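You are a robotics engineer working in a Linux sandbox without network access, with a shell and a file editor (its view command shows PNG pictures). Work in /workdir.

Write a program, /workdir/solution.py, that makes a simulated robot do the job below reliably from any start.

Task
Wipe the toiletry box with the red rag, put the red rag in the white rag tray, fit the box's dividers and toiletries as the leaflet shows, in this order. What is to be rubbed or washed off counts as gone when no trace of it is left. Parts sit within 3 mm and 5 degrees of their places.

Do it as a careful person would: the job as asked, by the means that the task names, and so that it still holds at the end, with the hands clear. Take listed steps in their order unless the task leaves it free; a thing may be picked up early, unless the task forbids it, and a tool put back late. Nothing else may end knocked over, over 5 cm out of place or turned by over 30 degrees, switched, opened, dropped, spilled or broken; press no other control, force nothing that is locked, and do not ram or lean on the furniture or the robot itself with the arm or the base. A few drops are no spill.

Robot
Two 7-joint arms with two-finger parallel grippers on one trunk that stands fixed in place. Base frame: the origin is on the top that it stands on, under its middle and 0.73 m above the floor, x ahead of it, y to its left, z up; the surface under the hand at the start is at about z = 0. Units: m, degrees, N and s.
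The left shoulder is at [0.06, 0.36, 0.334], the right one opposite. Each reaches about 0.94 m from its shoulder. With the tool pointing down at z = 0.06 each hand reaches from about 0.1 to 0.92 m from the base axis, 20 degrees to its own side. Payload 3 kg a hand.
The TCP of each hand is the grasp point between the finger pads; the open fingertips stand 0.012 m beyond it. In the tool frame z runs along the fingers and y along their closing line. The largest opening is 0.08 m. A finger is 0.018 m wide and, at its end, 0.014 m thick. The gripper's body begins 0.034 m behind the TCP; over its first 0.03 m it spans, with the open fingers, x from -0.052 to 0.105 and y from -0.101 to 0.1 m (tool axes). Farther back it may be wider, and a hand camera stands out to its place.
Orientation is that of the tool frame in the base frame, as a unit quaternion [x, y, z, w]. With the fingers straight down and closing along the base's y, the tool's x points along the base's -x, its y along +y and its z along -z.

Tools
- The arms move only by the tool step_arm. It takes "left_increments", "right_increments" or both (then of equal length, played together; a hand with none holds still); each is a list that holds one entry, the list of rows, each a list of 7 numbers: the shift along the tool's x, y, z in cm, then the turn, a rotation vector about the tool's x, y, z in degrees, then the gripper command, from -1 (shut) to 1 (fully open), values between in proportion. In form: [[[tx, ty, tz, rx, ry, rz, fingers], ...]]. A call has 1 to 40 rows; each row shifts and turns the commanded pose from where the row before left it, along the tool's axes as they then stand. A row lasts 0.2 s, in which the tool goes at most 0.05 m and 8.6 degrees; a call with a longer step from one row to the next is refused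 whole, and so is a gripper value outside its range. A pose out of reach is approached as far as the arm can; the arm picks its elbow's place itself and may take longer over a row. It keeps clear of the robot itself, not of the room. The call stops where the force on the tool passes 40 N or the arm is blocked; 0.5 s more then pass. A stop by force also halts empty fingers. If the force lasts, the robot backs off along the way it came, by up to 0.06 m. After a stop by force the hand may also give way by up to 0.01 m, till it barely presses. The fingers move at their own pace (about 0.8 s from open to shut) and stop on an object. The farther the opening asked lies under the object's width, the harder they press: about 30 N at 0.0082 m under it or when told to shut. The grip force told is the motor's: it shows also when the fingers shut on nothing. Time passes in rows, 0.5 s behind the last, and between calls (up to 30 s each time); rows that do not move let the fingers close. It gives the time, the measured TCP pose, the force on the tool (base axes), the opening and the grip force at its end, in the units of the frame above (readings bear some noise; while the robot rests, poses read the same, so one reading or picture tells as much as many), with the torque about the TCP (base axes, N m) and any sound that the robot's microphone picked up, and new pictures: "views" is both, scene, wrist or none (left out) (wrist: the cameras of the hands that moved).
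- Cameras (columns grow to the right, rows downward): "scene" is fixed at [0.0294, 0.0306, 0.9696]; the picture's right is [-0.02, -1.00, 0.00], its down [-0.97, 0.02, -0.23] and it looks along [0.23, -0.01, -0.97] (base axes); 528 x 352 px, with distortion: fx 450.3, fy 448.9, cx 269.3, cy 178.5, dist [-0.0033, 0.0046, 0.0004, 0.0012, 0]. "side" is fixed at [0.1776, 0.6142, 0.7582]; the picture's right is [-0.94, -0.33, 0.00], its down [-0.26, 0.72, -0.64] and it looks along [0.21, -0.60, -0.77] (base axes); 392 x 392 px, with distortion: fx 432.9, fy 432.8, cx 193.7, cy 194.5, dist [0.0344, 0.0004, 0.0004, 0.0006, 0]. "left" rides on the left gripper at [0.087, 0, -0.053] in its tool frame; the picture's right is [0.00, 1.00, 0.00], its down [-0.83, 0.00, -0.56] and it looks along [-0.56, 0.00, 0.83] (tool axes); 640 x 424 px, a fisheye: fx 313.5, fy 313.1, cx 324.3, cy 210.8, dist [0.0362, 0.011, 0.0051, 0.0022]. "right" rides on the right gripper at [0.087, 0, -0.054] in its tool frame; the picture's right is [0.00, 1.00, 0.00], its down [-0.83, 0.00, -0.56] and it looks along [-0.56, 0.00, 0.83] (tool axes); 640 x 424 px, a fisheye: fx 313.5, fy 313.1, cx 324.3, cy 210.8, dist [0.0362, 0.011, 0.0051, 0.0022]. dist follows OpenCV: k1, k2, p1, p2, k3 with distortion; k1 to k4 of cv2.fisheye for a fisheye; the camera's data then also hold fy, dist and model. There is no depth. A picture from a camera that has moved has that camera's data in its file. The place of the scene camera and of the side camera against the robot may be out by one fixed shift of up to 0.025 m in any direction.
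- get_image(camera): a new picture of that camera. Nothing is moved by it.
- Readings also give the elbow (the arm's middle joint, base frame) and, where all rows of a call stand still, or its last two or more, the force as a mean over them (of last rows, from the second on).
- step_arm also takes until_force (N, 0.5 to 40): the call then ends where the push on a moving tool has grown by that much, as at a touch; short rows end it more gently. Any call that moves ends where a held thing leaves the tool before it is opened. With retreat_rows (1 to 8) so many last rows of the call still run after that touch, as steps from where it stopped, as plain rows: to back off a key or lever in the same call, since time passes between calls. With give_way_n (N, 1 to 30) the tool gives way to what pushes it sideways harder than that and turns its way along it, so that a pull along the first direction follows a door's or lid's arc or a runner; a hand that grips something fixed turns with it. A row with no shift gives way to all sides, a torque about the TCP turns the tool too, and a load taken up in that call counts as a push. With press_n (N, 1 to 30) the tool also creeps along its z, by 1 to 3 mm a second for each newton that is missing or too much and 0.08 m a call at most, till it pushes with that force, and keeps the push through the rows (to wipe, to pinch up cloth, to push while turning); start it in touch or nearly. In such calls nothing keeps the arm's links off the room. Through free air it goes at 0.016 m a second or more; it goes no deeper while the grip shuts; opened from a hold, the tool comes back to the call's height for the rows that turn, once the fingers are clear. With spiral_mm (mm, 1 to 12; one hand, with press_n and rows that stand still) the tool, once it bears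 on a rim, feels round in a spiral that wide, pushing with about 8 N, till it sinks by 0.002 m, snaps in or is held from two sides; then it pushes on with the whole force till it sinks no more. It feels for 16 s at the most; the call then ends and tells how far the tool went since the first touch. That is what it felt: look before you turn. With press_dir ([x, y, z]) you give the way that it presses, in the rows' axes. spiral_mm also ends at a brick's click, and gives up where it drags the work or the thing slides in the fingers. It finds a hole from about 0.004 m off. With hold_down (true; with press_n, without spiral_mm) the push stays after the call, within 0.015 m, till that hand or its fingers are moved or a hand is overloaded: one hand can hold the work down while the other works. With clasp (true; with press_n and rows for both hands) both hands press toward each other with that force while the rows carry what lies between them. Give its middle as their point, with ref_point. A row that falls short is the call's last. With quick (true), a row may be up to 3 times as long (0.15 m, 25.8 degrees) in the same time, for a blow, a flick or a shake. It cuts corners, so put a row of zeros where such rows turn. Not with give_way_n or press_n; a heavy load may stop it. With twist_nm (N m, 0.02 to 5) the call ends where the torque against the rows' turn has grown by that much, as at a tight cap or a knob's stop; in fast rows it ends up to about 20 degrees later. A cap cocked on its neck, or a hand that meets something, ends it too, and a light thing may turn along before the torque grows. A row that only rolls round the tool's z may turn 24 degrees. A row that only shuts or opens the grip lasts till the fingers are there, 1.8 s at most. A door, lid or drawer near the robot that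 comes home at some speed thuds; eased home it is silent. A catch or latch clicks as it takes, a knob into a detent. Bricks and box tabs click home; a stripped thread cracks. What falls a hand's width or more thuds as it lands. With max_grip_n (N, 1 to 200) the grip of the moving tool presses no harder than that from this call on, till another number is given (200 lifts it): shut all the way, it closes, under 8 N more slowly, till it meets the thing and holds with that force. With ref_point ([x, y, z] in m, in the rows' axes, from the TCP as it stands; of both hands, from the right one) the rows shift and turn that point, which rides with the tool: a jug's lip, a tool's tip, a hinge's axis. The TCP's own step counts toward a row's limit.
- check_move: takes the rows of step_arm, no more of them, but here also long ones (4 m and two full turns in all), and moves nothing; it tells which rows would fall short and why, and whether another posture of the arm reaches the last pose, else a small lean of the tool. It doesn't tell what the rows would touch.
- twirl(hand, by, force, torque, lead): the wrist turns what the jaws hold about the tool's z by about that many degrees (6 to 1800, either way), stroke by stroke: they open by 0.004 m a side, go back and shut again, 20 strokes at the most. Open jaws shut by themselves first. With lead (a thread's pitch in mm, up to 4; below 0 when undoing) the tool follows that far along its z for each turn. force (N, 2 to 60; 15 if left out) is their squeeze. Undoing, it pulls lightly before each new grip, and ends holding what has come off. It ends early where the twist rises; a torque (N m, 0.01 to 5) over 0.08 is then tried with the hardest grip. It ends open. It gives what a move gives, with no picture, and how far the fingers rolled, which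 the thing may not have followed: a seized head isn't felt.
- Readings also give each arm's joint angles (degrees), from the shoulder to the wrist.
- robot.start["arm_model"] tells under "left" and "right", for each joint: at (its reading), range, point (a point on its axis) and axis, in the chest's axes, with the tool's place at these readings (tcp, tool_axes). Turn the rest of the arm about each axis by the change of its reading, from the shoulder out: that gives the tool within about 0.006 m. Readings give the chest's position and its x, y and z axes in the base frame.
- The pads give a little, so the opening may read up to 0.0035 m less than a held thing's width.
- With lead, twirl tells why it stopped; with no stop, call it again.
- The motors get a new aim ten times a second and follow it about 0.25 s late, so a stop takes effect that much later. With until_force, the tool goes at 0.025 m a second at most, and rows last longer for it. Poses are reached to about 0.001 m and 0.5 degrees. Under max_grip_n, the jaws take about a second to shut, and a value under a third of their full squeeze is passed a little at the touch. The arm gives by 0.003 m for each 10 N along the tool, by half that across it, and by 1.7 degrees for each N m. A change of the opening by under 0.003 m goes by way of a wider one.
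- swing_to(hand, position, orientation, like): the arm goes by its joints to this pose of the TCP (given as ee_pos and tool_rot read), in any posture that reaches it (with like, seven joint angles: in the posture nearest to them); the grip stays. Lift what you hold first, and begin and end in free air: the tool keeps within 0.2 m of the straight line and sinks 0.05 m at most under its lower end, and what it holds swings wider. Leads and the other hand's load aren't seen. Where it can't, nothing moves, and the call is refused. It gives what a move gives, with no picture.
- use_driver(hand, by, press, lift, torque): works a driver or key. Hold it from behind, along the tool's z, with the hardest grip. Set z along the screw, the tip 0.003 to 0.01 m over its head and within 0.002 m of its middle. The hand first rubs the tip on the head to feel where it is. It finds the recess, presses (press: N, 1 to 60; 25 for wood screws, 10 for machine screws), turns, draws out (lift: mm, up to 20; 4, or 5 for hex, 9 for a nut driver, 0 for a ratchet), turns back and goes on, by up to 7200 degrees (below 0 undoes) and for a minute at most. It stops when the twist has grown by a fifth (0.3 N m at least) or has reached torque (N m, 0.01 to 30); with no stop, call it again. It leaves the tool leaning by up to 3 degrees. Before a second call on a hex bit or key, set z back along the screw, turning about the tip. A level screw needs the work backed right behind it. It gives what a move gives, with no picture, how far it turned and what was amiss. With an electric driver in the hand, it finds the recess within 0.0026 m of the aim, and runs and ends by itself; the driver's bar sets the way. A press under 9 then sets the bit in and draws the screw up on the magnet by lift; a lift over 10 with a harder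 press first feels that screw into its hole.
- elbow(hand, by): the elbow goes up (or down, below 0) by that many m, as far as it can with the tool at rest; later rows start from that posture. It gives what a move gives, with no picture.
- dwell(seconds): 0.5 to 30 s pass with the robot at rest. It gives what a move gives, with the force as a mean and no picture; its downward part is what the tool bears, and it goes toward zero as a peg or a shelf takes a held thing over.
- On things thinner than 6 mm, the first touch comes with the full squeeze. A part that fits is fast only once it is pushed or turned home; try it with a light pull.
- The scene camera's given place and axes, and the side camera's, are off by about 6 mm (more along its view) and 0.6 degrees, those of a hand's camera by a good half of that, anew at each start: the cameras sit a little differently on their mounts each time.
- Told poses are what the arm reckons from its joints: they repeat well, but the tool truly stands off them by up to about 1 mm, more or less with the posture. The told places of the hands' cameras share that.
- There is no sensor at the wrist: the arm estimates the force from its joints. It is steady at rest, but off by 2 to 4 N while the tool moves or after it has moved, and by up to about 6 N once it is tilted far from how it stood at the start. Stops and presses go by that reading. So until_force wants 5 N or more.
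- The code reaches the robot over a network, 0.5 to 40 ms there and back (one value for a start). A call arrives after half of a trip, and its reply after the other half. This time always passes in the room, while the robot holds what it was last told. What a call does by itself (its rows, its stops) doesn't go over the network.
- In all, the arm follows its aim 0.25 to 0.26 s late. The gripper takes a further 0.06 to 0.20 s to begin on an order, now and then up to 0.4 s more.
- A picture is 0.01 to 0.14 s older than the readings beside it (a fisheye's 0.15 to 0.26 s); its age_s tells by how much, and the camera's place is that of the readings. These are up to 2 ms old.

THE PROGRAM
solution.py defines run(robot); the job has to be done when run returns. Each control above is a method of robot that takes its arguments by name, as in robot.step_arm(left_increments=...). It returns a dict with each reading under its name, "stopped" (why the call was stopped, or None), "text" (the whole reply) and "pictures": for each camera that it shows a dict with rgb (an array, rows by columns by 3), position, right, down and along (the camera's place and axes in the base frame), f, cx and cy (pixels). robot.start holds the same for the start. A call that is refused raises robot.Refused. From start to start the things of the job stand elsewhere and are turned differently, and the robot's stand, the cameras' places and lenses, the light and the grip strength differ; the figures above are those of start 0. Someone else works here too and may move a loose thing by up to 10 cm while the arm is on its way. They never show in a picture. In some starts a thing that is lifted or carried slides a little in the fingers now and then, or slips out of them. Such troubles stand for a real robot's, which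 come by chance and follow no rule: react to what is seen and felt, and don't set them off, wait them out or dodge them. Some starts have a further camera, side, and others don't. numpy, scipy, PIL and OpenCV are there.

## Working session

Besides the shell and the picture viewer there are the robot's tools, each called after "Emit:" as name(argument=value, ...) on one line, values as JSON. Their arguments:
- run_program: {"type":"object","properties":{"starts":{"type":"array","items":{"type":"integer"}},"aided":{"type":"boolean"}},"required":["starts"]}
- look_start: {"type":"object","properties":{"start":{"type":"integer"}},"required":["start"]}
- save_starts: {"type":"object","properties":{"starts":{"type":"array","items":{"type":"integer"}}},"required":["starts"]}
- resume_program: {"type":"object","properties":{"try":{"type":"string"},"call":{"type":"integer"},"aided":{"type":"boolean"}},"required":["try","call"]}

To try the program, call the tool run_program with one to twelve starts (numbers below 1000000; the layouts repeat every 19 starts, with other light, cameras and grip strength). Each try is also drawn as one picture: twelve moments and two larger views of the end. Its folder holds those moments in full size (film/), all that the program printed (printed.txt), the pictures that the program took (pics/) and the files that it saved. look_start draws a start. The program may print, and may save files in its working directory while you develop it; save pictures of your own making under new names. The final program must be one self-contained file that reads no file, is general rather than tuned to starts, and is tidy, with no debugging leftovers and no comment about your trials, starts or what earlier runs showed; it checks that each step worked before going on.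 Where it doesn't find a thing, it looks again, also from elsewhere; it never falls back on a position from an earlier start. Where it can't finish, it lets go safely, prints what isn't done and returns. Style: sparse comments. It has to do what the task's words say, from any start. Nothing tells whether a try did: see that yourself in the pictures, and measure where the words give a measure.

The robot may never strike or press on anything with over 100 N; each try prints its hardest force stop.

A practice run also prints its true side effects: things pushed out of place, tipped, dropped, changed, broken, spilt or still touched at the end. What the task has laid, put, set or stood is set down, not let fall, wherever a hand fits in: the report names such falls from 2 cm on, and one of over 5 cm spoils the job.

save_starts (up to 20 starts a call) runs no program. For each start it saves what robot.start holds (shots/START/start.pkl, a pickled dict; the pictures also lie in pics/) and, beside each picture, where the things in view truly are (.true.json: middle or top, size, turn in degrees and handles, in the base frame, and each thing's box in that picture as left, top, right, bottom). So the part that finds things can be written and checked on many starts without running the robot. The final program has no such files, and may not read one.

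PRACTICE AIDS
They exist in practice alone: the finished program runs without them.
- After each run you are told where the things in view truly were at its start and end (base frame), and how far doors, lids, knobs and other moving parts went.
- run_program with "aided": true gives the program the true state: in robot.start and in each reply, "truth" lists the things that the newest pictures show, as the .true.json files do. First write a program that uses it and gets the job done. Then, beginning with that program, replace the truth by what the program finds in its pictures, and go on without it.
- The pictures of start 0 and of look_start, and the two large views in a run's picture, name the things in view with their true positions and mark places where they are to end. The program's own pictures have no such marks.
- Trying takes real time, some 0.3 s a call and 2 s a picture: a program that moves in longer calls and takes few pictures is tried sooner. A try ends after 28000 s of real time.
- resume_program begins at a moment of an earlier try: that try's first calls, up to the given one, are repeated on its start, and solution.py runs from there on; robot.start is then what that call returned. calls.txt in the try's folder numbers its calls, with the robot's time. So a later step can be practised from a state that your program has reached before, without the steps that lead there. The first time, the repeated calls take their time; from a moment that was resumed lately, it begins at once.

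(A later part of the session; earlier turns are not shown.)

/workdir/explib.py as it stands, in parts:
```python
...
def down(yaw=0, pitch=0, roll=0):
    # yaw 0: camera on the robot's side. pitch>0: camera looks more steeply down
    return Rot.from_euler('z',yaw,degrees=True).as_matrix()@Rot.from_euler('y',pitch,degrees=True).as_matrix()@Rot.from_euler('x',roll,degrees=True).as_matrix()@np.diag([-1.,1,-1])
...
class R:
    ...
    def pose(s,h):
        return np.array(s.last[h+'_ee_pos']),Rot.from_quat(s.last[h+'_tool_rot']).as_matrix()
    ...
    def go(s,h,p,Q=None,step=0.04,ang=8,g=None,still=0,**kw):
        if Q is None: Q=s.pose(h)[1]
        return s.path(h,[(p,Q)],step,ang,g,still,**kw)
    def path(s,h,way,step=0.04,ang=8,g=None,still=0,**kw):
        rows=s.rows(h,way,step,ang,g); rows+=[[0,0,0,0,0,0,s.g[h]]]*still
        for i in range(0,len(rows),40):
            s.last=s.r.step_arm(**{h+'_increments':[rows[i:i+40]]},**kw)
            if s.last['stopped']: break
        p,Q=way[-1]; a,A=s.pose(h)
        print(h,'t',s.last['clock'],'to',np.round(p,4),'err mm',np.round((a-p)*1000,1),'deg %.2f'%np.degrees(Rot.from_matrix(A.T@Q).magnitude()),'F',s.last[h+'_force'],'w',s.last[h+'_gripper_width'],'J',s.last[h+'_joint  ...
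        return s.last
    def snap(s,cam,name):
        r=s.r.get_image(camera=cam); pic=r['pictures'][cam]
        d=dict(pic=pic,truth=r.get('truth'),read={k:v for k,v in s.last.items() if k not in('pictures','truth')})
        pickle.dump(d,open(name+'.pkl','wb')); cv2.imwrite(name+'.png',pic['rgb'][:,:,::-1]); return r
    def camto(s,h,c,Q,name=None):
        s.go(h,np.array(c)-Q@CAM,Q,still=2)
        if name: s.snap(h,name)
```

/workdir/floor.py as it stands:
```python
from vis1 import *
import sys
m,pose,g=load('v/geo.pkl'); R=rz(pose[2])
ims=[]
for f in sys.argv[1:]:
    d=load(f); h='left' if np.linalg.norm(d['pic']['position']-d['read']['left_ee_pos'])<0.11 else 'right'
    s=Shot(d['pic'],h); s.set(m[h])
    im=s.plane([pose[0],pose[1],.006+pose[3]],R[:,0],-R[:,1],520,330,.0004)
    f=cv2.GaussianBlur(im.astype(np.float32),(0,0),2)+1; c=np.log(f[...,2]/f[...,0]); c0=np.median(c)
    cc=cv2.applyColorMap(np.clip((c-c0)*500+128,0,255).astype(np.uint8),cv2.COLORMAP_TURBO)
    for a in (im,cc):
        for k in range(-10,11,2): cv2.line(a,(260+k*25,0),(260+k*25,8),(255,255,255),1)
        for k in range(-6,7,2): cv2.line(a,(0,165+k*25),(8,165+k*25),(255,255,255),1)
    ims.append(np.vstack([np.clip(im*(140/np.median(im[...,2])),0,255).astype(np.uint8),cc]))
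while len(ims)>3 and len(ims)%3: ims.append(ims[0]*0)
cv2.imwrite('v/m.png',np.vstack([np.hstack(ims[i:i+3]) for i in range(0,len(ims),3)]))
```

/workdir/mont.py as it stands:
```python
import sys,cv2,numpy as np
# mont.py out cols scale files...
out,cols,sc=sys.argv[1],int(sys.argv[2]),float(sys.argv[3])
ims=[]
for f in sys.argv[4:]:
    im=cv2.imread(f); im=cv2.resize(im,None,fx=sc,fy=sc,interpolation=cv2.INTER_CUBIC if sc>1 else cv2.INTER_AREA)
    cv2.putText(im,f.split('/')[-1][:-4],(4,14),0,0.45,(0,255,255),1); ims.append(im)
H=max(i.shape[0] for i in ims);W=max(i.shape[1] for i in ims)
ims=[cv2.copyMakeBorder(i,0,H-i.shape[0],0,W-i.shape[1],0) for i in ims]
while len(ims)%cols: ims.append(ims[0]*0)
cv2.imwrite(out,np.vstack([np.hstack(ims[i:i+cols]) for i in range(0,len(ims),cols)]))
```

View /workdir/v/m.png

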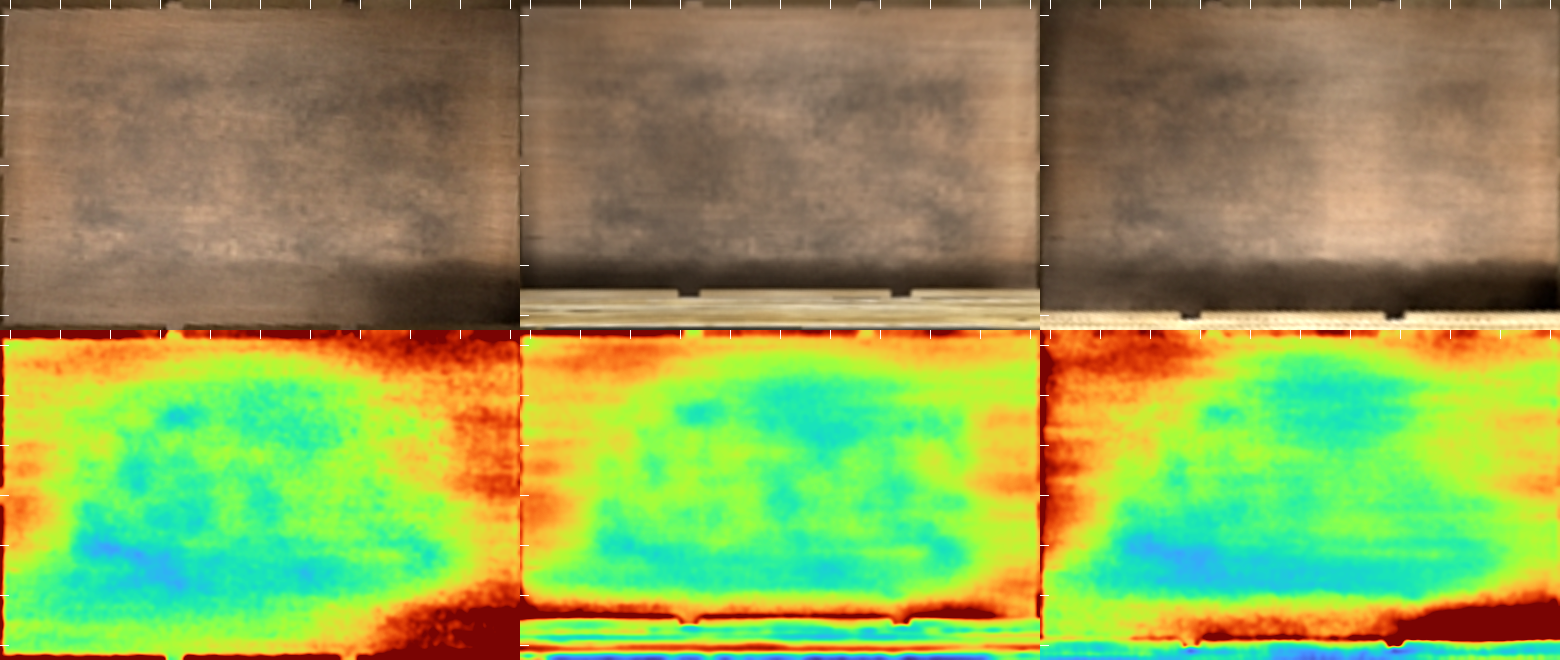

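```bash
cd /workdir; cat runs/007_start0/calls.txt | head -12; cat > ex6_body.py <<'EOF'
B=np.array([0.2309,0.005,0]); psi=7.7
RB=Rot.from_euler('z',psi,degrees=True).as_matrix()
def bx(x,y,z): return B+RB@np.array([x,y,z])
def lookbox(r,name):
    p,Q=r.pose('left')
    r.path('left',[([p[0],p[1],0.17],Q),([0.38,0.40,0.2],down(-60,10))],step=0.045)
    r.camto('right',bx(0,0,0.22),down(98,34),name)
    r.go('right',[0.36,-0.3,0.25],down(90,20))
def stroke(r,pts,Q,f,step=0.02):
    r.path('left',[(bx(0,0,0.16),Q),(bx(0,0,0.035),Q)],step=0.045)
    r.go('left',bx(0,0,0.01),Q,until_force=6)
    z=r.pose('left')[0][2]
    for x,y in pts:
        r.go('left',bx(x,y,r.pose('left')[0][2]),Q,step=step,press_n=f)
def run(robot):
    r=R(robot); r.g['left']=-1
    lookbox(r,'b0')
    for i in range(3):
        stroke(r,[(0.075,0),(-0.075,0),(0,0)] if i==0 else [(0,-0.025),(0.08,-0.025),(-0.08,-0.025),(-0.08,0.025),(0.08,0.025),(0.08,0),(0,0)],down(-82.3,8),6)
        t=r.snap('side','s%d'%i); print([x for x in t['truth'] if x['name'] in('red rag','toiletry box')])
        lookbox(r,'b%d'%(i+1))
EOF
cat explib.py ex6_body.py > solution.py
```

```text
1 2.8 s step_arm
2 3.7 s step_arm
3 5.3 s step_arm
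4 9.0 s step_arm
5 11.1 s step_arm
6 13.8 s step_arm
7 13.8 s get_image
8 13.9 s get_image
9 15.4 s step_arm
10 17.4 s step_arm
11 19.1 s step_arm
12 19.1 s get_image
```

Emit:
resume_program(try="007_start0", call=6, aided=true)

```text
start 0: the program ran to its end; ended at 89 s after 42 calls; force stops 0; side effects: red rag is still touched; picture: runs/008_start0/film.png
truly, at the start (base frame, m): red rag middle [0.255, 0.262, 0.016], its own corners [[0.189, 0.319, 0.001], [0.195, 0.27, 0.001], [0.317, 0.179, 0.001], [0.317, 0.321, 0.003]], 42% lying open; toiletry box middle [0.232, 0.005, 0.04], turned 8.0 degrees; white rag tray top [0.39, 0.295, 0.004], turned -91.0 degrees; short divider middle [0.285, -0.129, 0.03], turned -7.0 degrees; short divider middle [0.281, -0.169, 0.03], turned -7.0 degrees; long divider middle [0.276, -0.209, 0.03], turned -7.0 degrees; toner bottle middle [0.319, -0.285, 0.069], turned 85.0 degrees; lotion bottle middle [0.407, -0.053, 0.055], turned 87.0 degrees; balm pot middle [0.184, -0.281, 0.034], turned -88.0 degrees; toiletry leaflet middle [0.577, 0.017, 0.133], turned -90.0 degrees; ring peg middle [0.385, -0.37, 0.028], turned -90.0 degrees; ring peg middle [0.385, -0.41, 0.028], turned -90.0 degrees; tall side middle [0.24, -0.38, 0.081], turned 0.0 degrees; ring peg middle [0.385, -0.45, 0.028], turned -90.0 degrees; tall side middle [0.24, -0.42, 0.081], turned 0.0 degrees; divider holder middle [0.281, -0.169, 0.01], turned -7.0 degrees
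truly, at the end (base frame, m): red rag middle [0.384, 0.402, 0.177], its own corners [[0.4, 0.436, 0.153], [0.345, 0.434, 0.107], [0.427, 0.328, 0.139], [0.404, 0.39, 0.14]], 22% lying open; toiletry box middle [0.236, 0.008, 0.04], turned -4.0 degrees; white rag tray top [0.39, 0.295, 0.004], turned -91.0 degrees; short divider middle [0.285, -0.129, 0.03], turned -7.0 degrees; short divider middle [0.281, -0.169, 0.03], turned -7.0 degrees; long divider middle [0.276, -0.209, 0.03], turned -7.0 degrees; toner bottle middle [0.319, -0.285, 0.069], turned 85.0 degrees; lotion bottle middle [0.407, -0.053, 0.055], turned 87.0 degrees; balm pot middle [0.184, -0.281, 0.034], turned -88.0 degrees; white rag tray middle [0.39, 0.295, 0.013], turned -91.0 degrees; tall side middle [0.24, -0.38, 0.081], turned 0.0 degrees; ring peg middle [0.385, -0.37, 0.028], turned -90.0 degrees; tall side middle [0.24, -0.42, 0.081], turned 0.0 degrees; ring peg middle [0.385, -0.41, 0.028], turned -90.0 degrees; ring peg middle [0.385, -0.45, 0.028], turned -90.0 degrees; upper divider middle [0.24, -0.46, 0.068], turned 0.0 degrees
.5 to [ 0.36 -0.3   0.25] err mm [-0.2 -0.7  0.1] deg 0.30 F [2.0, -0.9, 1.9] w 0.08 J [12.1, -34.2, 8.8, 163.7, -16.2, 57.9, -61.3] 
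left t 67.6 to [0.2309 0.005  0.035 ] err mm [ 0.1 -1.   1.4] deg 0.12 F [1.0, 0.9, 1.3] w 0.0036 J [36.6, 19.5, 23.1, 149.2, -28.5, 22.7, 4.0] 
left t 69.0 to [0.2309 0.005  0.01  ] err mm [ 1.6 -1.2 13.1] deg 0.16 F [-1.4, 1.7, 3.2] w 0.0036 J [38.2, 22.1, 20.8, 148.1, -31.1, 21.2, 5.9] stopped in row 1 (left hand): the force on the tool changed by as much as was asked; the commanded pose now lies on the row's line, as far along as the tool got
left t 69.9 to [ 0.2342 -0.0198  0.0231] err mm [-0.5  1.2 -0.7] deg 0.23 F [-0.9, 2.6, 7.9] w 0.0036 J [39.3, 24.1, 21.4, 144.4, -30.4, 23.3, 6.4] 
left t 71.4 to [ 0.3135 -0.0091  0.0224] err mm [-0.2 -1.6  0.5] deg 0.29 F [-2.9, 1.6, 5.8] w 0.0036 J [32.8, 26.6, 19.7, 138.6, -29.7, 26.5, -3.5] 
left t 73.5 to [ 0.155  -0.0305  0.0229] err mm [ 1.2  1.3 -0.4] deg 0.26 F [1.6, 1.0, 4.4] w 0.0036 J [46.9, 23.3, 23.7, 146.9, -30.2, 22.5, 16.2] 
left t 74.7 to [0.1483 0.0191 0.0225] err mm [-0.9 -0.4  0.9] deg 0.17 F [-0.2, -1.6, 3.4] w 0.0036 J [46.0, 18.9, 22.4, 155.5, -32.4, 17.3, 17.3] 
left t 77.0 to [0.3068 0.0405 0.0234] err mm [-0.8 -1.1 -0.9] deg 0.28 F [-4.2, -1.3, 6.7] w 0.0036 J [30.5, 22.3, 17.5, 146.9, -32.3, 21.1, -4.2] 
left t 78.1 to [0.3102 0.0157 0.0225] err mm [ 0.6  1.1 -0.2] deg 0.14 F [-3.1, 5.3, 10.9] w 0.0036 J [31.4, 24.3, 18.6, 143.1, -30.8, 23.6, -4.1] 
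left t 79.6 to [0.2309 0.005  0.0223] err mm [ 1.3 -0.6  0.3] deg 0.22 F [1.3, -0.2, 5.5] w 0.0036 J [38.4, 22.1, 20.5, 148.3, -31.2, 21.0, 6.1] 
[{'name': 'red rag', 'centre': [0.237, 0.006, 0.019], 'corners': [[0.186, 0.059, 0.018], [0.236, -0.054, 0.011], [0.273, -0.056, 0.028], [0.248, 0.065, 0.011]], 'top_z': 0.049, 'own_corners': [[0.258, 0.023, 0.007], [0.214, 0.052, 0.007], [0.245, -0.054, 0.012], [0.254, -0.014, 0.007]], 'lies_open': 0.2}, {'name': 'toiletry box', 'centre': [0.236, 0.008, 0.04], 'size': [0.23, 0.15, 0.08], 'yaw': -4.0, 'tilt': 0, 'foot_top_z': [0.0, 0.08]}]
left t 83.1 to [0.38 0.4  0.2 ] err mm [-0.6  0.1 -1.1] deg 0.36 F [-1.8, 0.0, 1.5] w 0.0036 J [-4.0, -24.7, 0.3, 165.1, -13.0, 44.8, -54.1] 
right t 86.0 to [0.225  0.0471 0.1274] err mm [ 0.3  0.1 -0.8] deg 0.18 F [-0.6, -0.7, 1.0] w 0.08 J [35.7, 23.3, 38.3, 124.8, -27.5, 72.7, -5.2] 
right t 88.6 to [ 0.36 -0.3   0.25] err mm [ 0.  -0.5  0.3] deg 0.38 F [0.7, -0.4, 1.4] w 0.08 J [11.7, -34.3, 9.2, 163.7, -15.9, 57.9, -61.9]
```

```bash
cd /workdir; D=$(ls -d runs/* | tail -1); echo $D; cat $D/printed.txt | cut -c1-150 | grep -v ^right | head -30; python3 floor.py $D/b[0-3].pkl
```

```text
runs/008_start0
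left t 16.6 to [0.38 0.4  0.2 ] err mm [-0.1  0.6  0. ] deg 0.30 F [-1.5, 0.7, 1.3] w 0.0035 J [2.9, -24.9, -7.7, 164.8, -17.1, 45.7, -51.5] 
left t 25.8 to [0.2309 0.005  0.035 ] err mm [ 0.7 -0.2  0.5] deg 0.34 F [-0.5, 1.4, 0.6] w 0.0035 J [41.6, 19.0, 18.8, 149.4, -25.3, 21.9, 2.1] 
left t 27.2 to [0.2309 0.005  0.01  ] err mm [ 0.6 -0.1 14.1] deg 0.34 F [-0.7, 0.7, 2.3] w 0.0035 J [42.8, 21.1, 17.1, 148.7, -27.4, 20.6, 3.7] stopp
left t 28.5 to [0.3052 0.015  0.0241] err mm [-0.7 -0.4 -0.7] deg 0.35 F [-3.7, 1.1, 6.6] w 0.0035 J [35.6, 23.5, 15.7, 143.7, -26.9, 22.9, -6.4] 
left t 30.6 to [ 0.1566 -0.005   0.0234] err mm [ 0.9 -0.4 -0.2] deg 0.12 F [1.4, 0.6, 7.8] w 0.0035 J [49.7, 20.4, 19.8, 151.5, -27.2, 19.0, 13.1] 
left t 31.9 to [0.2309 0.005  0.0232] err mm [-1.7 -0.5 -0.1] deg 0.23 F [-3.9, 0.2, 6.9] w 0.0035 J [42.3, 21.3, 17.7, 148.8, -27.5, 20.3, 3.4] 
[{'name': 'red rag', 'centre': [0.232, 0.006, 0.019], 'corners': [[0.186, 0.039, 0.01], [0.219, -0.06, 0.008], [0.285, -0.012, 0.009], [0.255, 0.069, 
left t 35.3 to [0.38 0.4  0.2 ] err mm [0.5 0.2 1.3] deg 0.17 F [0.1, -0.4, 1.8] w 0.0035 J [0.0, -24.9, -4.3, 164.8, -15.3, 45.5, -52.5] 
left t 44.0 to [0.2309 0.005  0.035 ] err mm [-0.3  0.6 -1.4] deg 0.28 F [-0.4, 0.5, 0.8] w 0.0035 J [39.0, 19.6, 20.9, 149.3, -27.3, 22.2, 3.0] 
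left t 45.4 to [0.2309 0.005  0.01  ] err mm [ 0.4  0.2 13.3] deg 0.25 F [-1.9, 0.2, 3.9] w 0.0035 J [40.2, 21.6, 19.2, 148.5, -29.5, 21.0, 4.6] stopp
left t 46.3 to [ 0.2342 -0.0198  0.0233] err mm [ 0.3  0.7 -0.4] deg 0.49 F [-0.5, 4.2, 10.1] w 0.0035 J [41.8, 23.7, 19.3, 144.4, -29.2, 23.1, 5.8] 
left t 47.6 to [ 0.3135 -0.0091  0.0229] err mm [-0.9 -1.3  0.3] deg 0.21 F [-2.9, 1.6, 5.4] w 0.0035 J [34.5, 26.1, 18.1, 139.0, -28.1, 25.8, -4.7] 
left t 49.7 to [ 0.155  -0.0305  0.0232] err mm [ 1.9 -0.   0.1] deg 0.27 F [3.4, 1.2, 4.7] w 0.0035 J [48.5, 22.8, 22.2, 147.1, -28.4, 21.7, 14.9] 
left t 50.8 to [0.1483 0.0191 0.0233] err mm [-1.6  0.3  0.6] deg 0.12 F [1.1, -0.1, 2.2] w 0.0035 J [47.7, 18.4, 21.2, 155.8, -30.3, 16.8, 15.8] 
left t 53.1 to [0.3068 0.0405 0.0239] err mm [-1.2 -1.  -0.9] deg 0.25 F [-5.6, -0.6, 7.6] w 0.0035 J [32.5, 22.0, 16.1, 147.0, -30.5, 21.4, -5.2] 
left t 54.0 to [0.3102 0.0157 0.023 ] err mm [1.6 1.1 0. ] deg 0.35 F [-2.2, 4.2, 6.3] w 0.0035 J [33.4, 23.9, 16.9, 143.0, -29.3, 23.7, -4.9] 
left t 55.5 to [0.2309 0.005  0.023 ] err mm [-0.2 -0.5 -0.1] deg 0.48 F [2.1, 0.7, 7.2] w 0.0036 J [40.1, 21.7, 19.2, 148.7, -29.6, 20.4, 4.7] 
[{'name': 'red rag', 'centre': [0.235, 0.006, 0.021], 'corners': [[0.183, 0.033, 0.011], [0.232, -0.061, 0.032], [0.263, -0.052, 0.029], [0.247, 0.063
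left t 58.9 to [0.38 0.4  0.2 ] err mm [ 0.6 -1.  -1.2] deg 0.44 F [-1.8, -0.2, 0.5] w 0.0035 J [-2.5, -24.4, -1.2, 165.0, -13.9, 44.8, -53.4] 
left t 67.6 to [0.2309 0.005  0.035 ] err mm [ 0.1 -1.   1.4] deg 0.12 F [1.0, 0.9, 1.3] w 0.0036 J [36.6, 19.5, 23.1, 149.2, -28.5, 22.7, 4.0] 
left t 69.0 to [0.2309 0.005  0.01  ] err mm [ 1.6 -1.2 13.1] deg 0.16 F [-1.4, 1.7, 3.2] w 0.0036 J [38.2, 22.1, 20.8, 148.1, -31.1, 21.2, 5.9] stopp
left t 69.9 to [ 0.2342 -0.0198  0.0231] err mm [-0.5  1.2 -0.7] deg 0.23 F [-0.9, 2.6, 7.9] w 0.0036 J [39.3, 24.1, 21.4, 144.4, -30.4, 23.3, 6.4] 
left t 71.4 to [ 0.3135 -0.0091  0.0224] err mm [-0.2 -1.6  0.5] deg 0.29 F [-2.9, 1.6, 5.8] w 0.0036 J [32.8, 26.6, 19.7, 138.6, -29.7, 26.5, -3.5] 
left t 73.5 to [ 0.155  -0.0305  0.0229] err mm [ 1.2  1.3 -0.4] deg 0.26 F [1.6, 1.0, 4.4] w 0.0036 J [46.9, 23.3, 23.7, 146.9, -30.2, 22.5, 16.2] 
left t 74.7 to [0.1483 0.0191 0.0225] err mm [-0.9 -0.4  0.9] deg 0.17 F [-0.2, -1.6, 3.4] w 0.0036 J [46.0, 18.9, 22.4, 155.5, -32.4, 17.3, 17.3] 
left t 77.0 to [0.3068 0.0405 0.0234] err mm [-0.8 -1.1 -0.9] deg 0.28 F [-4.2, -1.3, 6.7] w 0.0036 J [30.5, 22.3, 17.5, 146.9, -32.3, 21.1, -4.2] 
left t 78.1 to [0.3102 0.0157 0.0225] err mm [ 0.6  1.1 -0.2] deg 0.14 F [-3.1, 5.3, 10.9] w 0.0036 J [31.4, 24.3, 18.6, 143.1, -30.8, 23.6, -4.1] 
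left t 79.6 to [0.2309 0.005  0.0223] err mm [ 1.3 -0.6  0.3] deg 0.22 F [1.3, -0.2, 5.5] w 0.0036 J [38.4, 22.1, 20.5, 148.3, -31.2, 21.0, 6.1] 
[{'name': 'red rag', 'centre': [0.237, 0.006, 0.019], 'corners': [[0.186, 0.059, 0.018], [0.236, -0.054, 0.011], [0.273, -0.056, 0.028], [0.248, 0.065
left t 83.1 to [0.38 0.4  0.2 ] err mm [-0.6  0.1 -1.1] deg 0.36 F [-1.8, 0.0, 1.5] w 0.0036 J [-4.0, -24.7, 0.3, 165.1, -13.0, 44.8, -54.1] 
```

View /workdir/v/m.png

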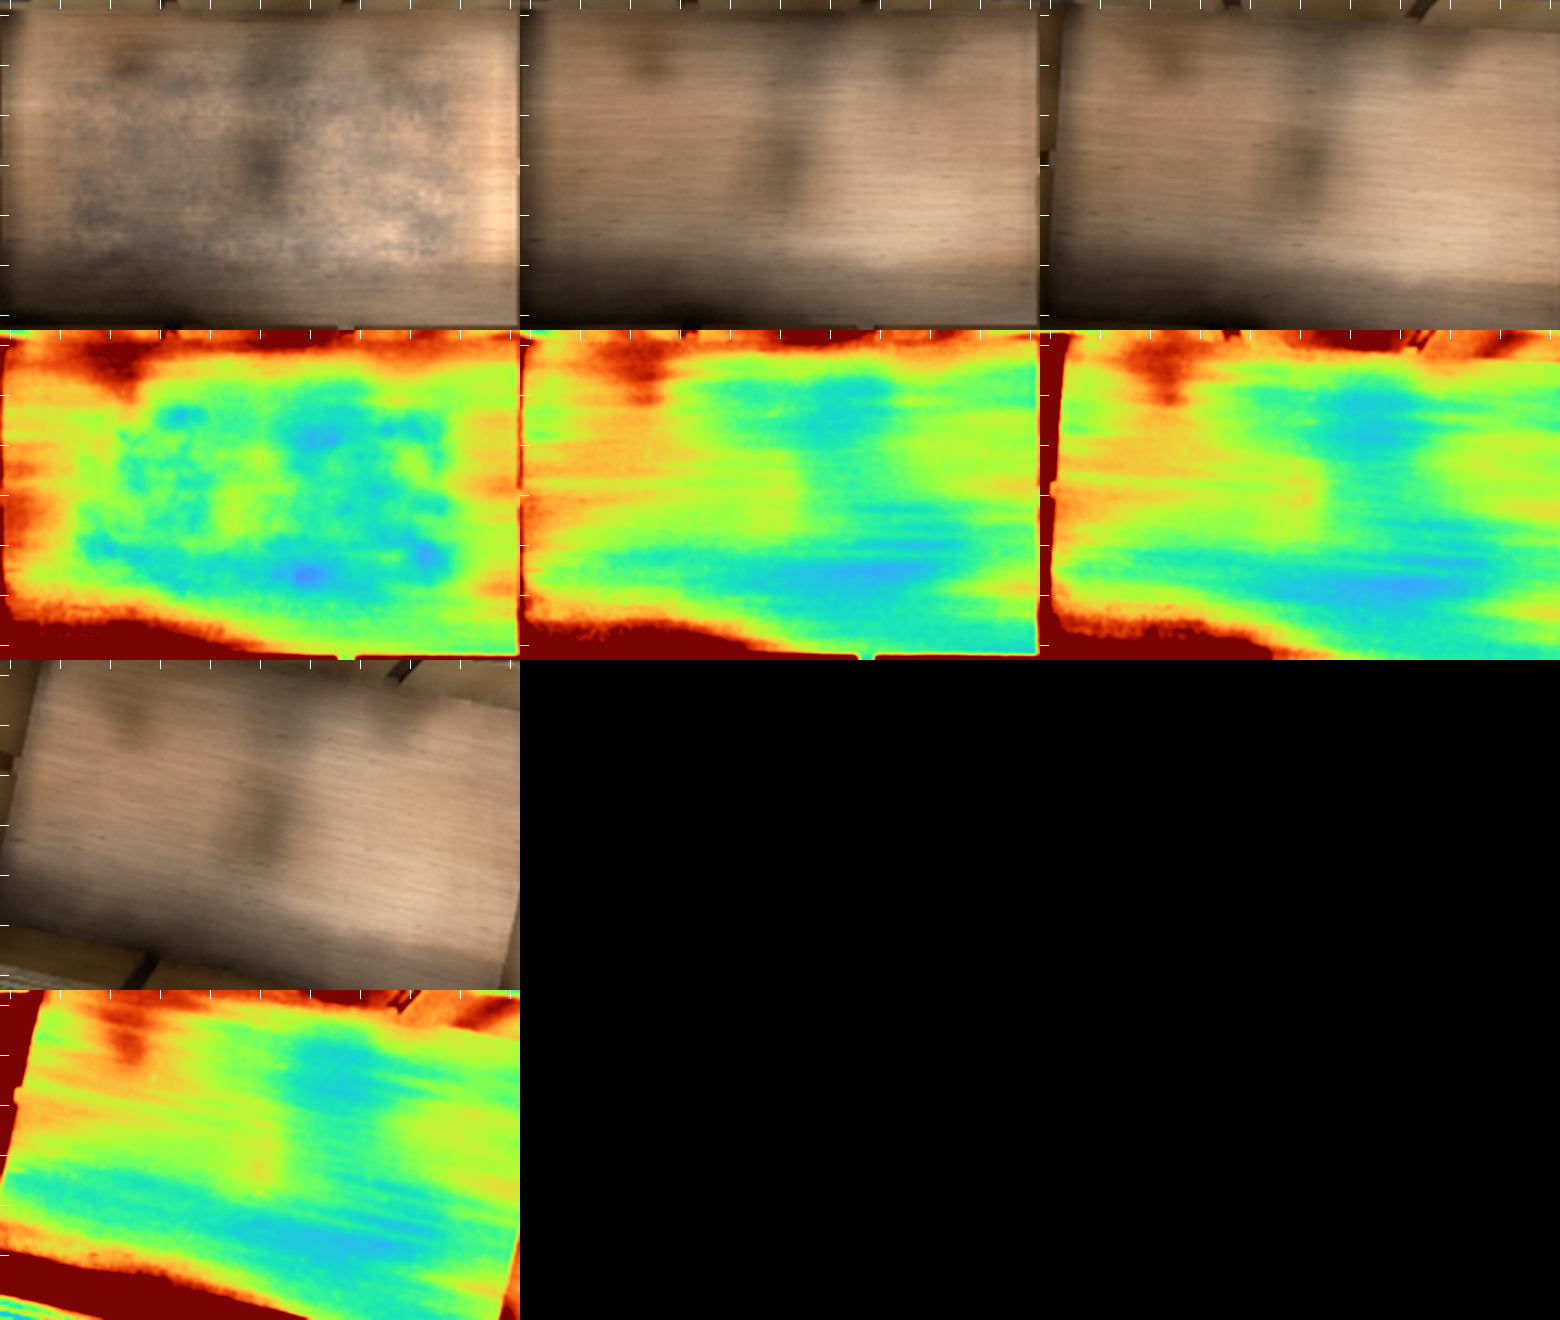

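```bash
cd /workdir
cat > ex7_body.py <<'EOF'
def run(robot):
    r=R(robot)
    r.go('left',[0.45,0.45,0.33],down(0))
    r.go('right',[0.3,0.0,0.2],down(60))
    def st(row,n=0,**kw):
        p,Q=r.pose('right')
        r.last=robot.step_arm(right_increments=[[row+[1]]+[[0,0,0,0,0,0,1]]*n],**kw)
        a,A=r.pose('right')
        print('cmd',row,n,'got mm',np.round(Q.T@(a-p)*1e3,2),'deg',np.round(Rot.from_matrix(Q.T@A).as_rotvec(degrees=True),2),'abs',np.round(Q0.T@(a-p0)*1e3,1),np.round(Rot.from_matrix(Q0.T@A).as_rotvec(degrees=True),2),r.last['clock'],r.last['right_force'])
    p0,Q0=np.array([0.3,0,0.2]),down(60)
    z=[0]*6
    st(z);st(z);st(z,3)
    for i in range(4): st([0.03,0,0,0,0,0])
    for i in range(4): st([-0.03,0,0,0,0,0])
    for i in range(3): st([0,0.05,0,0,0,0])
    for i in range(3): st([0,-0.05,0,0,0,0])
    for i in range(3): st([0,0,0,0,0,0.2])
    for i in range(3): st([0,0,0,0,0,-0.2])
    for i in range(2): st([0,0,1,0,0,0])
    for i in range(2): st([0,0,-1,0,0,0])
    r.go('right',[0.3,-0.05,0.25],down(20,-20))
    r.camto('right',[0.27,-0.04,0.13],down(-5,-40),'t0')
    r.go('right',[0.3,-0.05,0.27],down(0,0))
    r.go('right',[0.42,-0.1,0.27],down(-90,0))
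    r.camto('right',[0.33,-0.11,0.15],down(-95,-35),'t1')
    r.go('right',[0.42,-0.1,0.27],down(-90,0))
    r.camto('right',[0.25,-0.1,0.16],down(-100,-25),'t2')
    r.go('right',[0.36,-0.1,0.27],down(-40,10))
    r.camto('right',[0.285,-0.14,0.17],down(-7,30),'t3')
EOF
cat explib.py ex7_body.py > solution.py
```

```text
(no output)
```

Emit:
run_program(starts=[0], aided=true)

```text
start 0: the program ran to its end; ended at 43 s after 42 calls; force stops 0; side effects: none; picture: runs/009_start0/film.png
truly, at the start (base frame, m): red rag middle [0.255, 0.262, 0.016], its own corners [[0.189, 0.319, 0.001], [0.195, 0.27, 0.001], [0.317, 0.179, 0.001], [0.317, 0.321, 0.003]], 42% lying open; toiletry box middle [0.232, 0.005, 0.04], turned 8.0 degrees; white rag tray top [0.39, 0.295, 0.004], turned -91.0 degrees; short divider middle [0.285, -0.129, 0.03], turned -7.0 degrees; short divider middle [0.281, -0.169, 0.03], turned -7.0 degrees; long divider middle [0.276, -0.209, 0.03], turned -7.0 degrees; toner bottle middle [0.319, -0.285, 0.069], turned 85.0 degrees; lotion bottle middle [0.407, -0.053, 0.055], turned 87.0 degrees; balm pot middle [0.184, -0.281, 0.034], turned -88.0 degrees; toiletry leaflet middle [0.577, 0.017, 0.133], turned -90.0 degrees; ring peg middle [0.385, -0.37, 0.028], turned -90.0 degrees; ring peg middle [0.385, -0.41, 0.028], turned -90.0 degrees; tall side middle [0.24, -0.38, 0.081], turned 0.0 degrees; ring peg middle [0.385, -0.45, 0.028], turned -90.0 degrees; tall side middle [0.24, -0.42, 0.081], turned 0.0 degrees; divider holder middle [0.281, -0.169, 0.01], turned -7.0 degrees
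truly, at the end (base frame, m): red rag middle [0.255, 0.262, 0.016], its own corners [[0.189, 0.319, 0.001], [0.195, 0.27, 0.001], [0.317, 0.179, 0.001], [0.317, 0.321, 0.003]], 42% lying open; toiletry box middle [0.232, 0.005, 0.04], turned 8.0 degrees; white rag tray top [0.39, 0.295, 0.004], turned -91.0 degrees; short divider middle [0.285, -0.129, 0.03], turned -7.0 degrees; short divider middle [0.281, -0.169, 0.03], turned -7.0 degrees; long divider middle [0.276, -0.209, 0.03], turned -7.0 degrees; toner bottle middle [0.319, -0.285, 0.069], turned 85.0 degrees; lotion bottle middle [0.407, -0.053, 0.055], turned 87.0 degrees; balm pot middle [0.184, -0.281, 0.034], turned -88.0 degrees; divider holder middle [0.281, -0.169, 0.01], turned -7.0 degrees; ring peg middle [0.385, -0.37, 0.028], turned -90.0 degrees; tall side middle [0.24, -0.38, 0.081], turned 0.0 degrees; ring peg middle [0.385, -0.41, 0.028], turned -90.0 degrees; toiletry leaflet middle [0.577, 0.017, 0.133], turned -90.0 degrees; tall side middle [0.24, -0.42, 0.081], turned 0.0 degrees; ring peg middle [0.385, -0.45, 0.028], turned -90.0 degrees
, 0, 0.2] 0 got mm [0. 0. 0.] deg [ 0.   -0.    0.51] abs [ 0.4  0.1 -0.7] [-0.1  -0.06  0.51] 18.7 [0.4, 1.1, 0.8]
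cmd [0, 0, 0, 0, 0, 0.2] 0 got mm [0. 0. 0.] deg [0. 0. 0.] abs [ 0.4  0.1 -0.7] [-0.1  -0.06  0.51] 19.4 [0.3, 0.8, 0.9]
cmd [0, 0, 0, 0, 0, -0.2] 0 got mm [0. 0. 0.] deg [0. 0. 0.] abs [ 0.4  0.1 -0.7] [-0.1  -0.06  0.51] 20.1 [0.4, 1.0, 0.8]
cmd [0, 0, 0, 0, 0, -0.2] 0 got mm [0. 0. 0.] deg [-0.    0.   -0.51] abs [ 0.4  0.1 -0.7] [-0.1  -0.06 -0.  ] 20.8 [-1.3, 0.3, 1.2]
cmd [0, 0, 0, 0, 0, -0.2] 0 got mm [ 0.  -0.   0.1] deg [0. 0. 0.] abs [ 0.4  0.1 -0.6] [-0.1  -0.06 -0.  ] 21.5 [-1.1, 0.1, 1.2]
cmd [0, 0, 1, 0, 0, 0] 0 got mm [-0.18 -0.14 10.  ] deg [0. 0. 0.] abs [ 0.2 -0.   9.4] [-0.1  -0.06 -0.  ] 22.2 [0.8, -0.5, 1.4]
cmd [0, 0, 1, 0, 0, 0] 0 got mm [ 0.06  0.07 10.  ] deg [-0.1  -0.06  0.1 ] abs [ 0.3  0.1 19.4] [-0.2  -0.11  0.1 ] 23.0 [-0.9, -0.4, 1.3]
cmd [0, 0, -1, 0, 0, 0] 0 got mm [-1.00e-02  2.60e-01 -1.01e+01] deg [ 0.1   0.06 -0.1 ] abs [0.3 0.3 9.3] [-0.1  -0.06 -0.  ] 23.7 [1.2, 0.5, 2.1]
cmd [0, 0, -1, 0, 0, 0] 0 got mm [ 0.11 -0.17 -9.5 ] deg [-0.1  -0.06  0.  ] abs [ 0.4  0.1 -0.2] [-0.2  -0.11 -0.  ] 24.4 [-0.5, 1.8, 1.9]
right t 26.1 to [ 0.3  -0.05  0.25] err mm [ 0.   0.3 -0.5] deg 0.25 F [-1.9, 0.9, 2.2] w 0.08 J [25.4, -30.9, 34.2, 164.6, 10.9, 26.1, 28.9] 
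right t 28.0 to [ 0.3703 -0.0488  0.1453] err mm [ 0.8 -0.3  1.4] deg 0.38 F [-0.2, 0.8, 1.0] w 0.08 J [-37.3, -39.1, 99.0, 160.7, -1.7, -0.9, 75.4] 
right t 29.8 to [ 0.3  -0.05  0.27] err mm [ 0.1 -0.8 -0.9] deg 0.28 F [0.0, 0.8, 1.3] w 0.08 J [16.7, -27.3, 35.5, 151.6, 19.7, 52.9, 37.1] 
right t 32.7 to [ 0.42 -0.1   0.27] err mm [-0.4  1.3  1.4] deg 0.30 F [-1.6, -0.5, 0.7] w 0.08 J [-12.5, -19.4, 47.7, 142.4, 17.9, 52.2, 112.5] 
right t 34.6 to [ 0.3211 -0.2113  0.1565] err mm [ 1.2 -1.   0.1] deg 0.57 F [0.3, 0.4, 0.5] w 0.08 J [-34.5, -49.0, 86.6, 156.8, 27.3, 60.8, 111.7] 
right t 36.1 to [ 0.42 -0.1   0.27] err mm [ 0.3 -0.3 -0.5] deg 0.41 F [0.8, 0.2, 1.6] w 0.08 J [-36.9, -36.9, 69.0, 140.3, 39.5, 61.8, 96.2] 
right t 38.4 to [ 0.2324 -0.1997  0.1487] err mm [ 0.4 -0.4 -0.5] deg 0.44 F [0.2, 2.3, 1.3] w 0.08 J [-12.7, -68.1, 83.2, 166.5, 53.2, 76.6, 108.4] 
right t 40.8 to [ 0.36 -0.1   0.27] err mm [ 1.   0.3 -0.4] deg 0.35 F [0.3, -0.7, 0.7] w 0.08 J [-26.8, -40.1, 60.1, 146.0, 46.3, 70.4, 43.3] 
right t 43.1 to [ 0.3335 -0.146   0.0806] err mm [ 0.5 -0.2 -0. ] deg 0.34 F [0.4, -1.1, 0.7] w 0.08 J [-85.4, -22.3, 119.7, 146.6, 45.6, 58.6, 2.1]
```

```bash
cd /workdir; D=$(ls -d runs/* | tail -1); echo $D; cat $D/printed.txt | cut -c1-170 | head -30; python3 mont.py v/m.png 2 1.3 $D/t[0-3].png
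```

```text
runs/009_start0
left t 2.1 to [0.45 0.45 0.33] err mm [-0.7  0.3 -0.1] deg 0.16 F [-0.6, -0.6, 0.2] w 0.08 J [-0.6, -26.3, -11.7, 145.3, -5.8, 60.6, -8.3] 
right t 4.6 to [0.3 0.  0.2] err mm [-0.2 -0.2  0.1] deg 0.15 F [-0.8, 0.9, 0.2] w 0.08 J [30.3, -8.1, 26.5, 149.0, 6.0, 38.3, -8.1] 
cmd [0, 0, 0, 0, 0, 0] 0 got mm [0.14 0.04 0.1 ] deg [-0.  -0.   0.1] abs [0.4 0.1 0. ] [-0.1  -0.06 -0.  ] 5.3 [-1.2, 0.9, 0.7]
cmd [0, 0, 0, 0, 0, 0] 0 got mm [-0.05 -0.09 -0.  ] deg [0. 0. 0.] abs [0.4 0.  0. ] [-0.1  -0.06 -0.  ] 6.0 [-1.2, 1.0, 0.9]
cmd [0, 0, 0, 0, 0, 0] 3 got mm [0. 0. 0.] deg [0. 0. 0.] abs [0.4 0.  0. ] [-0.1  -0.06 -0.  ] 7.3 [-1.3, 1.3, 0.8]
cmd [0.03, 0, 0, 0, 0, 0] 0 got mm [0. 0. 0.] deg [0. 0. 0.] abs [0.4 0.  0. ] [-0.1  -0.06 -0.  ] 8.0 [-1.2, 1.0, 0.8]
cmd [0.03, 0, 0, 0, 0, 0] 0 got mm [0. 0. 0.] deg [0. 0. 0.] abs [0.4 0.  0. ] [-0.1  -0.06 -0.  ] 8.7 [-1.2, 1.1, 0.7]
cmd [0.03, 0, 0, 0, 0, 0] 0 got mm [ 1.04 -0.6  -0.  ] deg [-0.1  -0.06  0.  ] abs [ 1.4 -0.6  0. ] [-0.2  -0.11 -0.  ] 9.4 [-1.9, 1.5, 1.1]
cmd [0.03, 0, 0, 0, 0, 0] 0 got mm [0.05 0.09 0.  ] deg [ 0.1   0.06 -0.  ] abs [ 1.4 -0.5  0. ] [-0.1  -0.06 -0.  ] 10.2 [-2.2, 1.6, 1.3]
cmd [-0.03, 0, 0, 0, 0, 0] 0 got mm [-0.05 -0.09 -0.  ] deg [0. 0. 0.] abs [ 1.4 -0.6  0. ] [-0.1  -0.06 -0.  ] 10.9 [-1.9, 1.5, 1.3]
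cmd [-0.03, 0, 0, 0, 0, 0] 0 got mm [-0.94  0.77  0.2 ] deg [0. 0. 0.] abs [0.5 0.2 0.2] [-0.1  -0.06 -0.  ] 11.6 [-1.4, 1.1, 1.0]
cmd [-0.03, 0, 0, 0, 0, 0] 0 got mm [-0.   0.  -0.1] deg [0. 0. 0.] abs [0.5 0.2 0.1] [-0.1  -0.06 -0.  ] 12.3 [-1.7, 1.0, 1.1]
cmd [-0.03, 0, 0, 0, 0, 0] 0 got mm [0. 0. 0.] deg [0. 0. 0.] abs [0.5 0.2 0.1] [-0.1  -0.06 -0.  ] 13.0 [-1.9, 1.2, 1.4]
cmd [0, 0.05, 0, 0, 0, 0] 0 got mm [-0.05 -0.09 -0.  ] deg [0. 0. 0.] abs [0.4 0.1 0.1] [-0.1  -0.06 -0.  ] 13.7 [-1.7, 1.3, 1.3]
cmd [0, 0.05, 0, 0, 0, 0] 0 got mm [0. 0. 0.] deg [0. 0. 0.] abs [0.4 0.1 0.1] [-0.1  -0.06 -0.  ] 14.4 [-1.8, 1.4, 0.9]
cmd [0, 0.05, 0, 0, 0, 0] 0 got mm [-0.45  1.42  0.2 ] deg [0. 0. 0.] abs [-0.   1.5  0.3] [-0.1  -0.06 -0.  ] 15.1 [-1.0, 2.2, 1.6]
cmd [0, -0.05, 0, 0, 0, 0] 0 got mm [-0.05 -0.09 -0.  ] deg [0. 0. 0.] abs [-0.1  1.4  0.3] [-0.1  -0.06 -0.  ] 15.8 [-1.0, 2.0, 1.6]
cmd [0, -0.05, 0, 0, 0, 0] 0 got mm [-0.1  -0.98  0.1 ] deg [0. 0. 0.] abs [-0.2  0.5  0.4] [-0.1  -0.06 -0.  ] 16.6 [-1.4, 1.9, 1.5]
cmd [0, -0.05, 0, 0, 0, 0] 0 got mm [ 0.61 -0.35 -1.2 ] deg [0. 0. 0.] abs [ 0.4  0.1 -0.8] [-0.1  -0.06 -0.  ] 17.3 [-0.6, 1.7, 0.8]
cmd [0, 0, 0, 0, 0, 0.2] 0 got mm [ 0.  -0.   0.1] deg [0. 0. 0.] abs [ 0.4  0.1 -0.7] [-0.1  -0.06 -0.  ] 18.0 [-0.7, 1.7, 1.0]
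cmd [0, 0, 0, 0, 0, 0.2] 0 got mm [0. 0. 0.] deg [ 0.   -0.    0.51] abs [ 0.4  0.1 -0.7] [-0.1  -0.06  0.51] 18.7 [0.4, 1.1, 0.8]
cmd [0, 0, 0, 0, 0, 0.2] 0 got mm [0. 0. 0.] deg [0. 0. 0.] abs [ 0.4  0.1 -0.7] [-0.1  -0.06  0.51] 19.4 [0.3, 0.8, 0.9]
cmd [0, 0, 0, 0, 0, -0.2] 0 got mm [0. 0. 0.] deg [0. 0. 0.] abs [ 0.4  0.1 -0.7] [-0.1  -0.06  0.51] 20.1 [0.4, 1.0, 0.8]
cmd [0, 0, 0, 0, 0, -0.2] 0 got mm [0. 0. 0.] deg [-0.    0.   -0.51] abs [ 0.4  0.1 -0.7] [-0.1  -0.06 -0.  ] 20.8 [-1.3, 0.3, 1.2]
cmd [0, 0, 0, 0, 0, -0.2] 0 got mm [ 0.  -0.   0.1] deg [0. 0. 0.] abs [ 0.4  0.1 -0.6] [-0.1  -0.06 -0.  ] 21.5 [-1.1, 0.1, 1.2]
cmd [0, 0, 1, 0, 0, 0] 0 got mm [-0.18 -0.14 10.  ] deg [0. 0. 0.] abs [ 0.2 -0.   9.4] [-0.1  -0.06 -0.  ] 22.2 [0.8, -0.5, 1.4]
cmd [0, 0, 1, 0, 0, 0] 0 got mm [ 0.06  0.07 10.  ] deg [-0.1  -0.06  0.1 ] abs [ 0.3  0.1 19.4] [-0.2  -0.11  0.1 ] 23.0 [-0.9, -0.4, 1.3]
cmd [0, 0, -1, 0, 0, 0] 0 got mm [-1.00e-02  2.60e-01 -1.01e+01] deg [ 0.1   0.06 -0.1 ] abs [0.3 0.3 9.3] [-0.1  -0.06 -0.  ] 23.7 [1.2, 0.5, 2.1]
cmd [0, 0, -1, 0, 0, 0] 0 got mm [ 0.11 -0.17 -9.5 ] deg [-0.1  -0.06  0.  ] abs [ 0.4  0.1 -0.2] [-0.2  -0.11 -0.  ] 24.4 [-0.5, 1.8, 1.9]
right t 26.1 to [ 0.3  -0.05  0.25] err mm [ 0.   0.3 -0.5] deg 0.25 F [-1.9, 0.9, 2.2] w 0.08 J [25.4, -30.9, 34.2, 164.6, 10.9, 26.1, 28.9] 
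```

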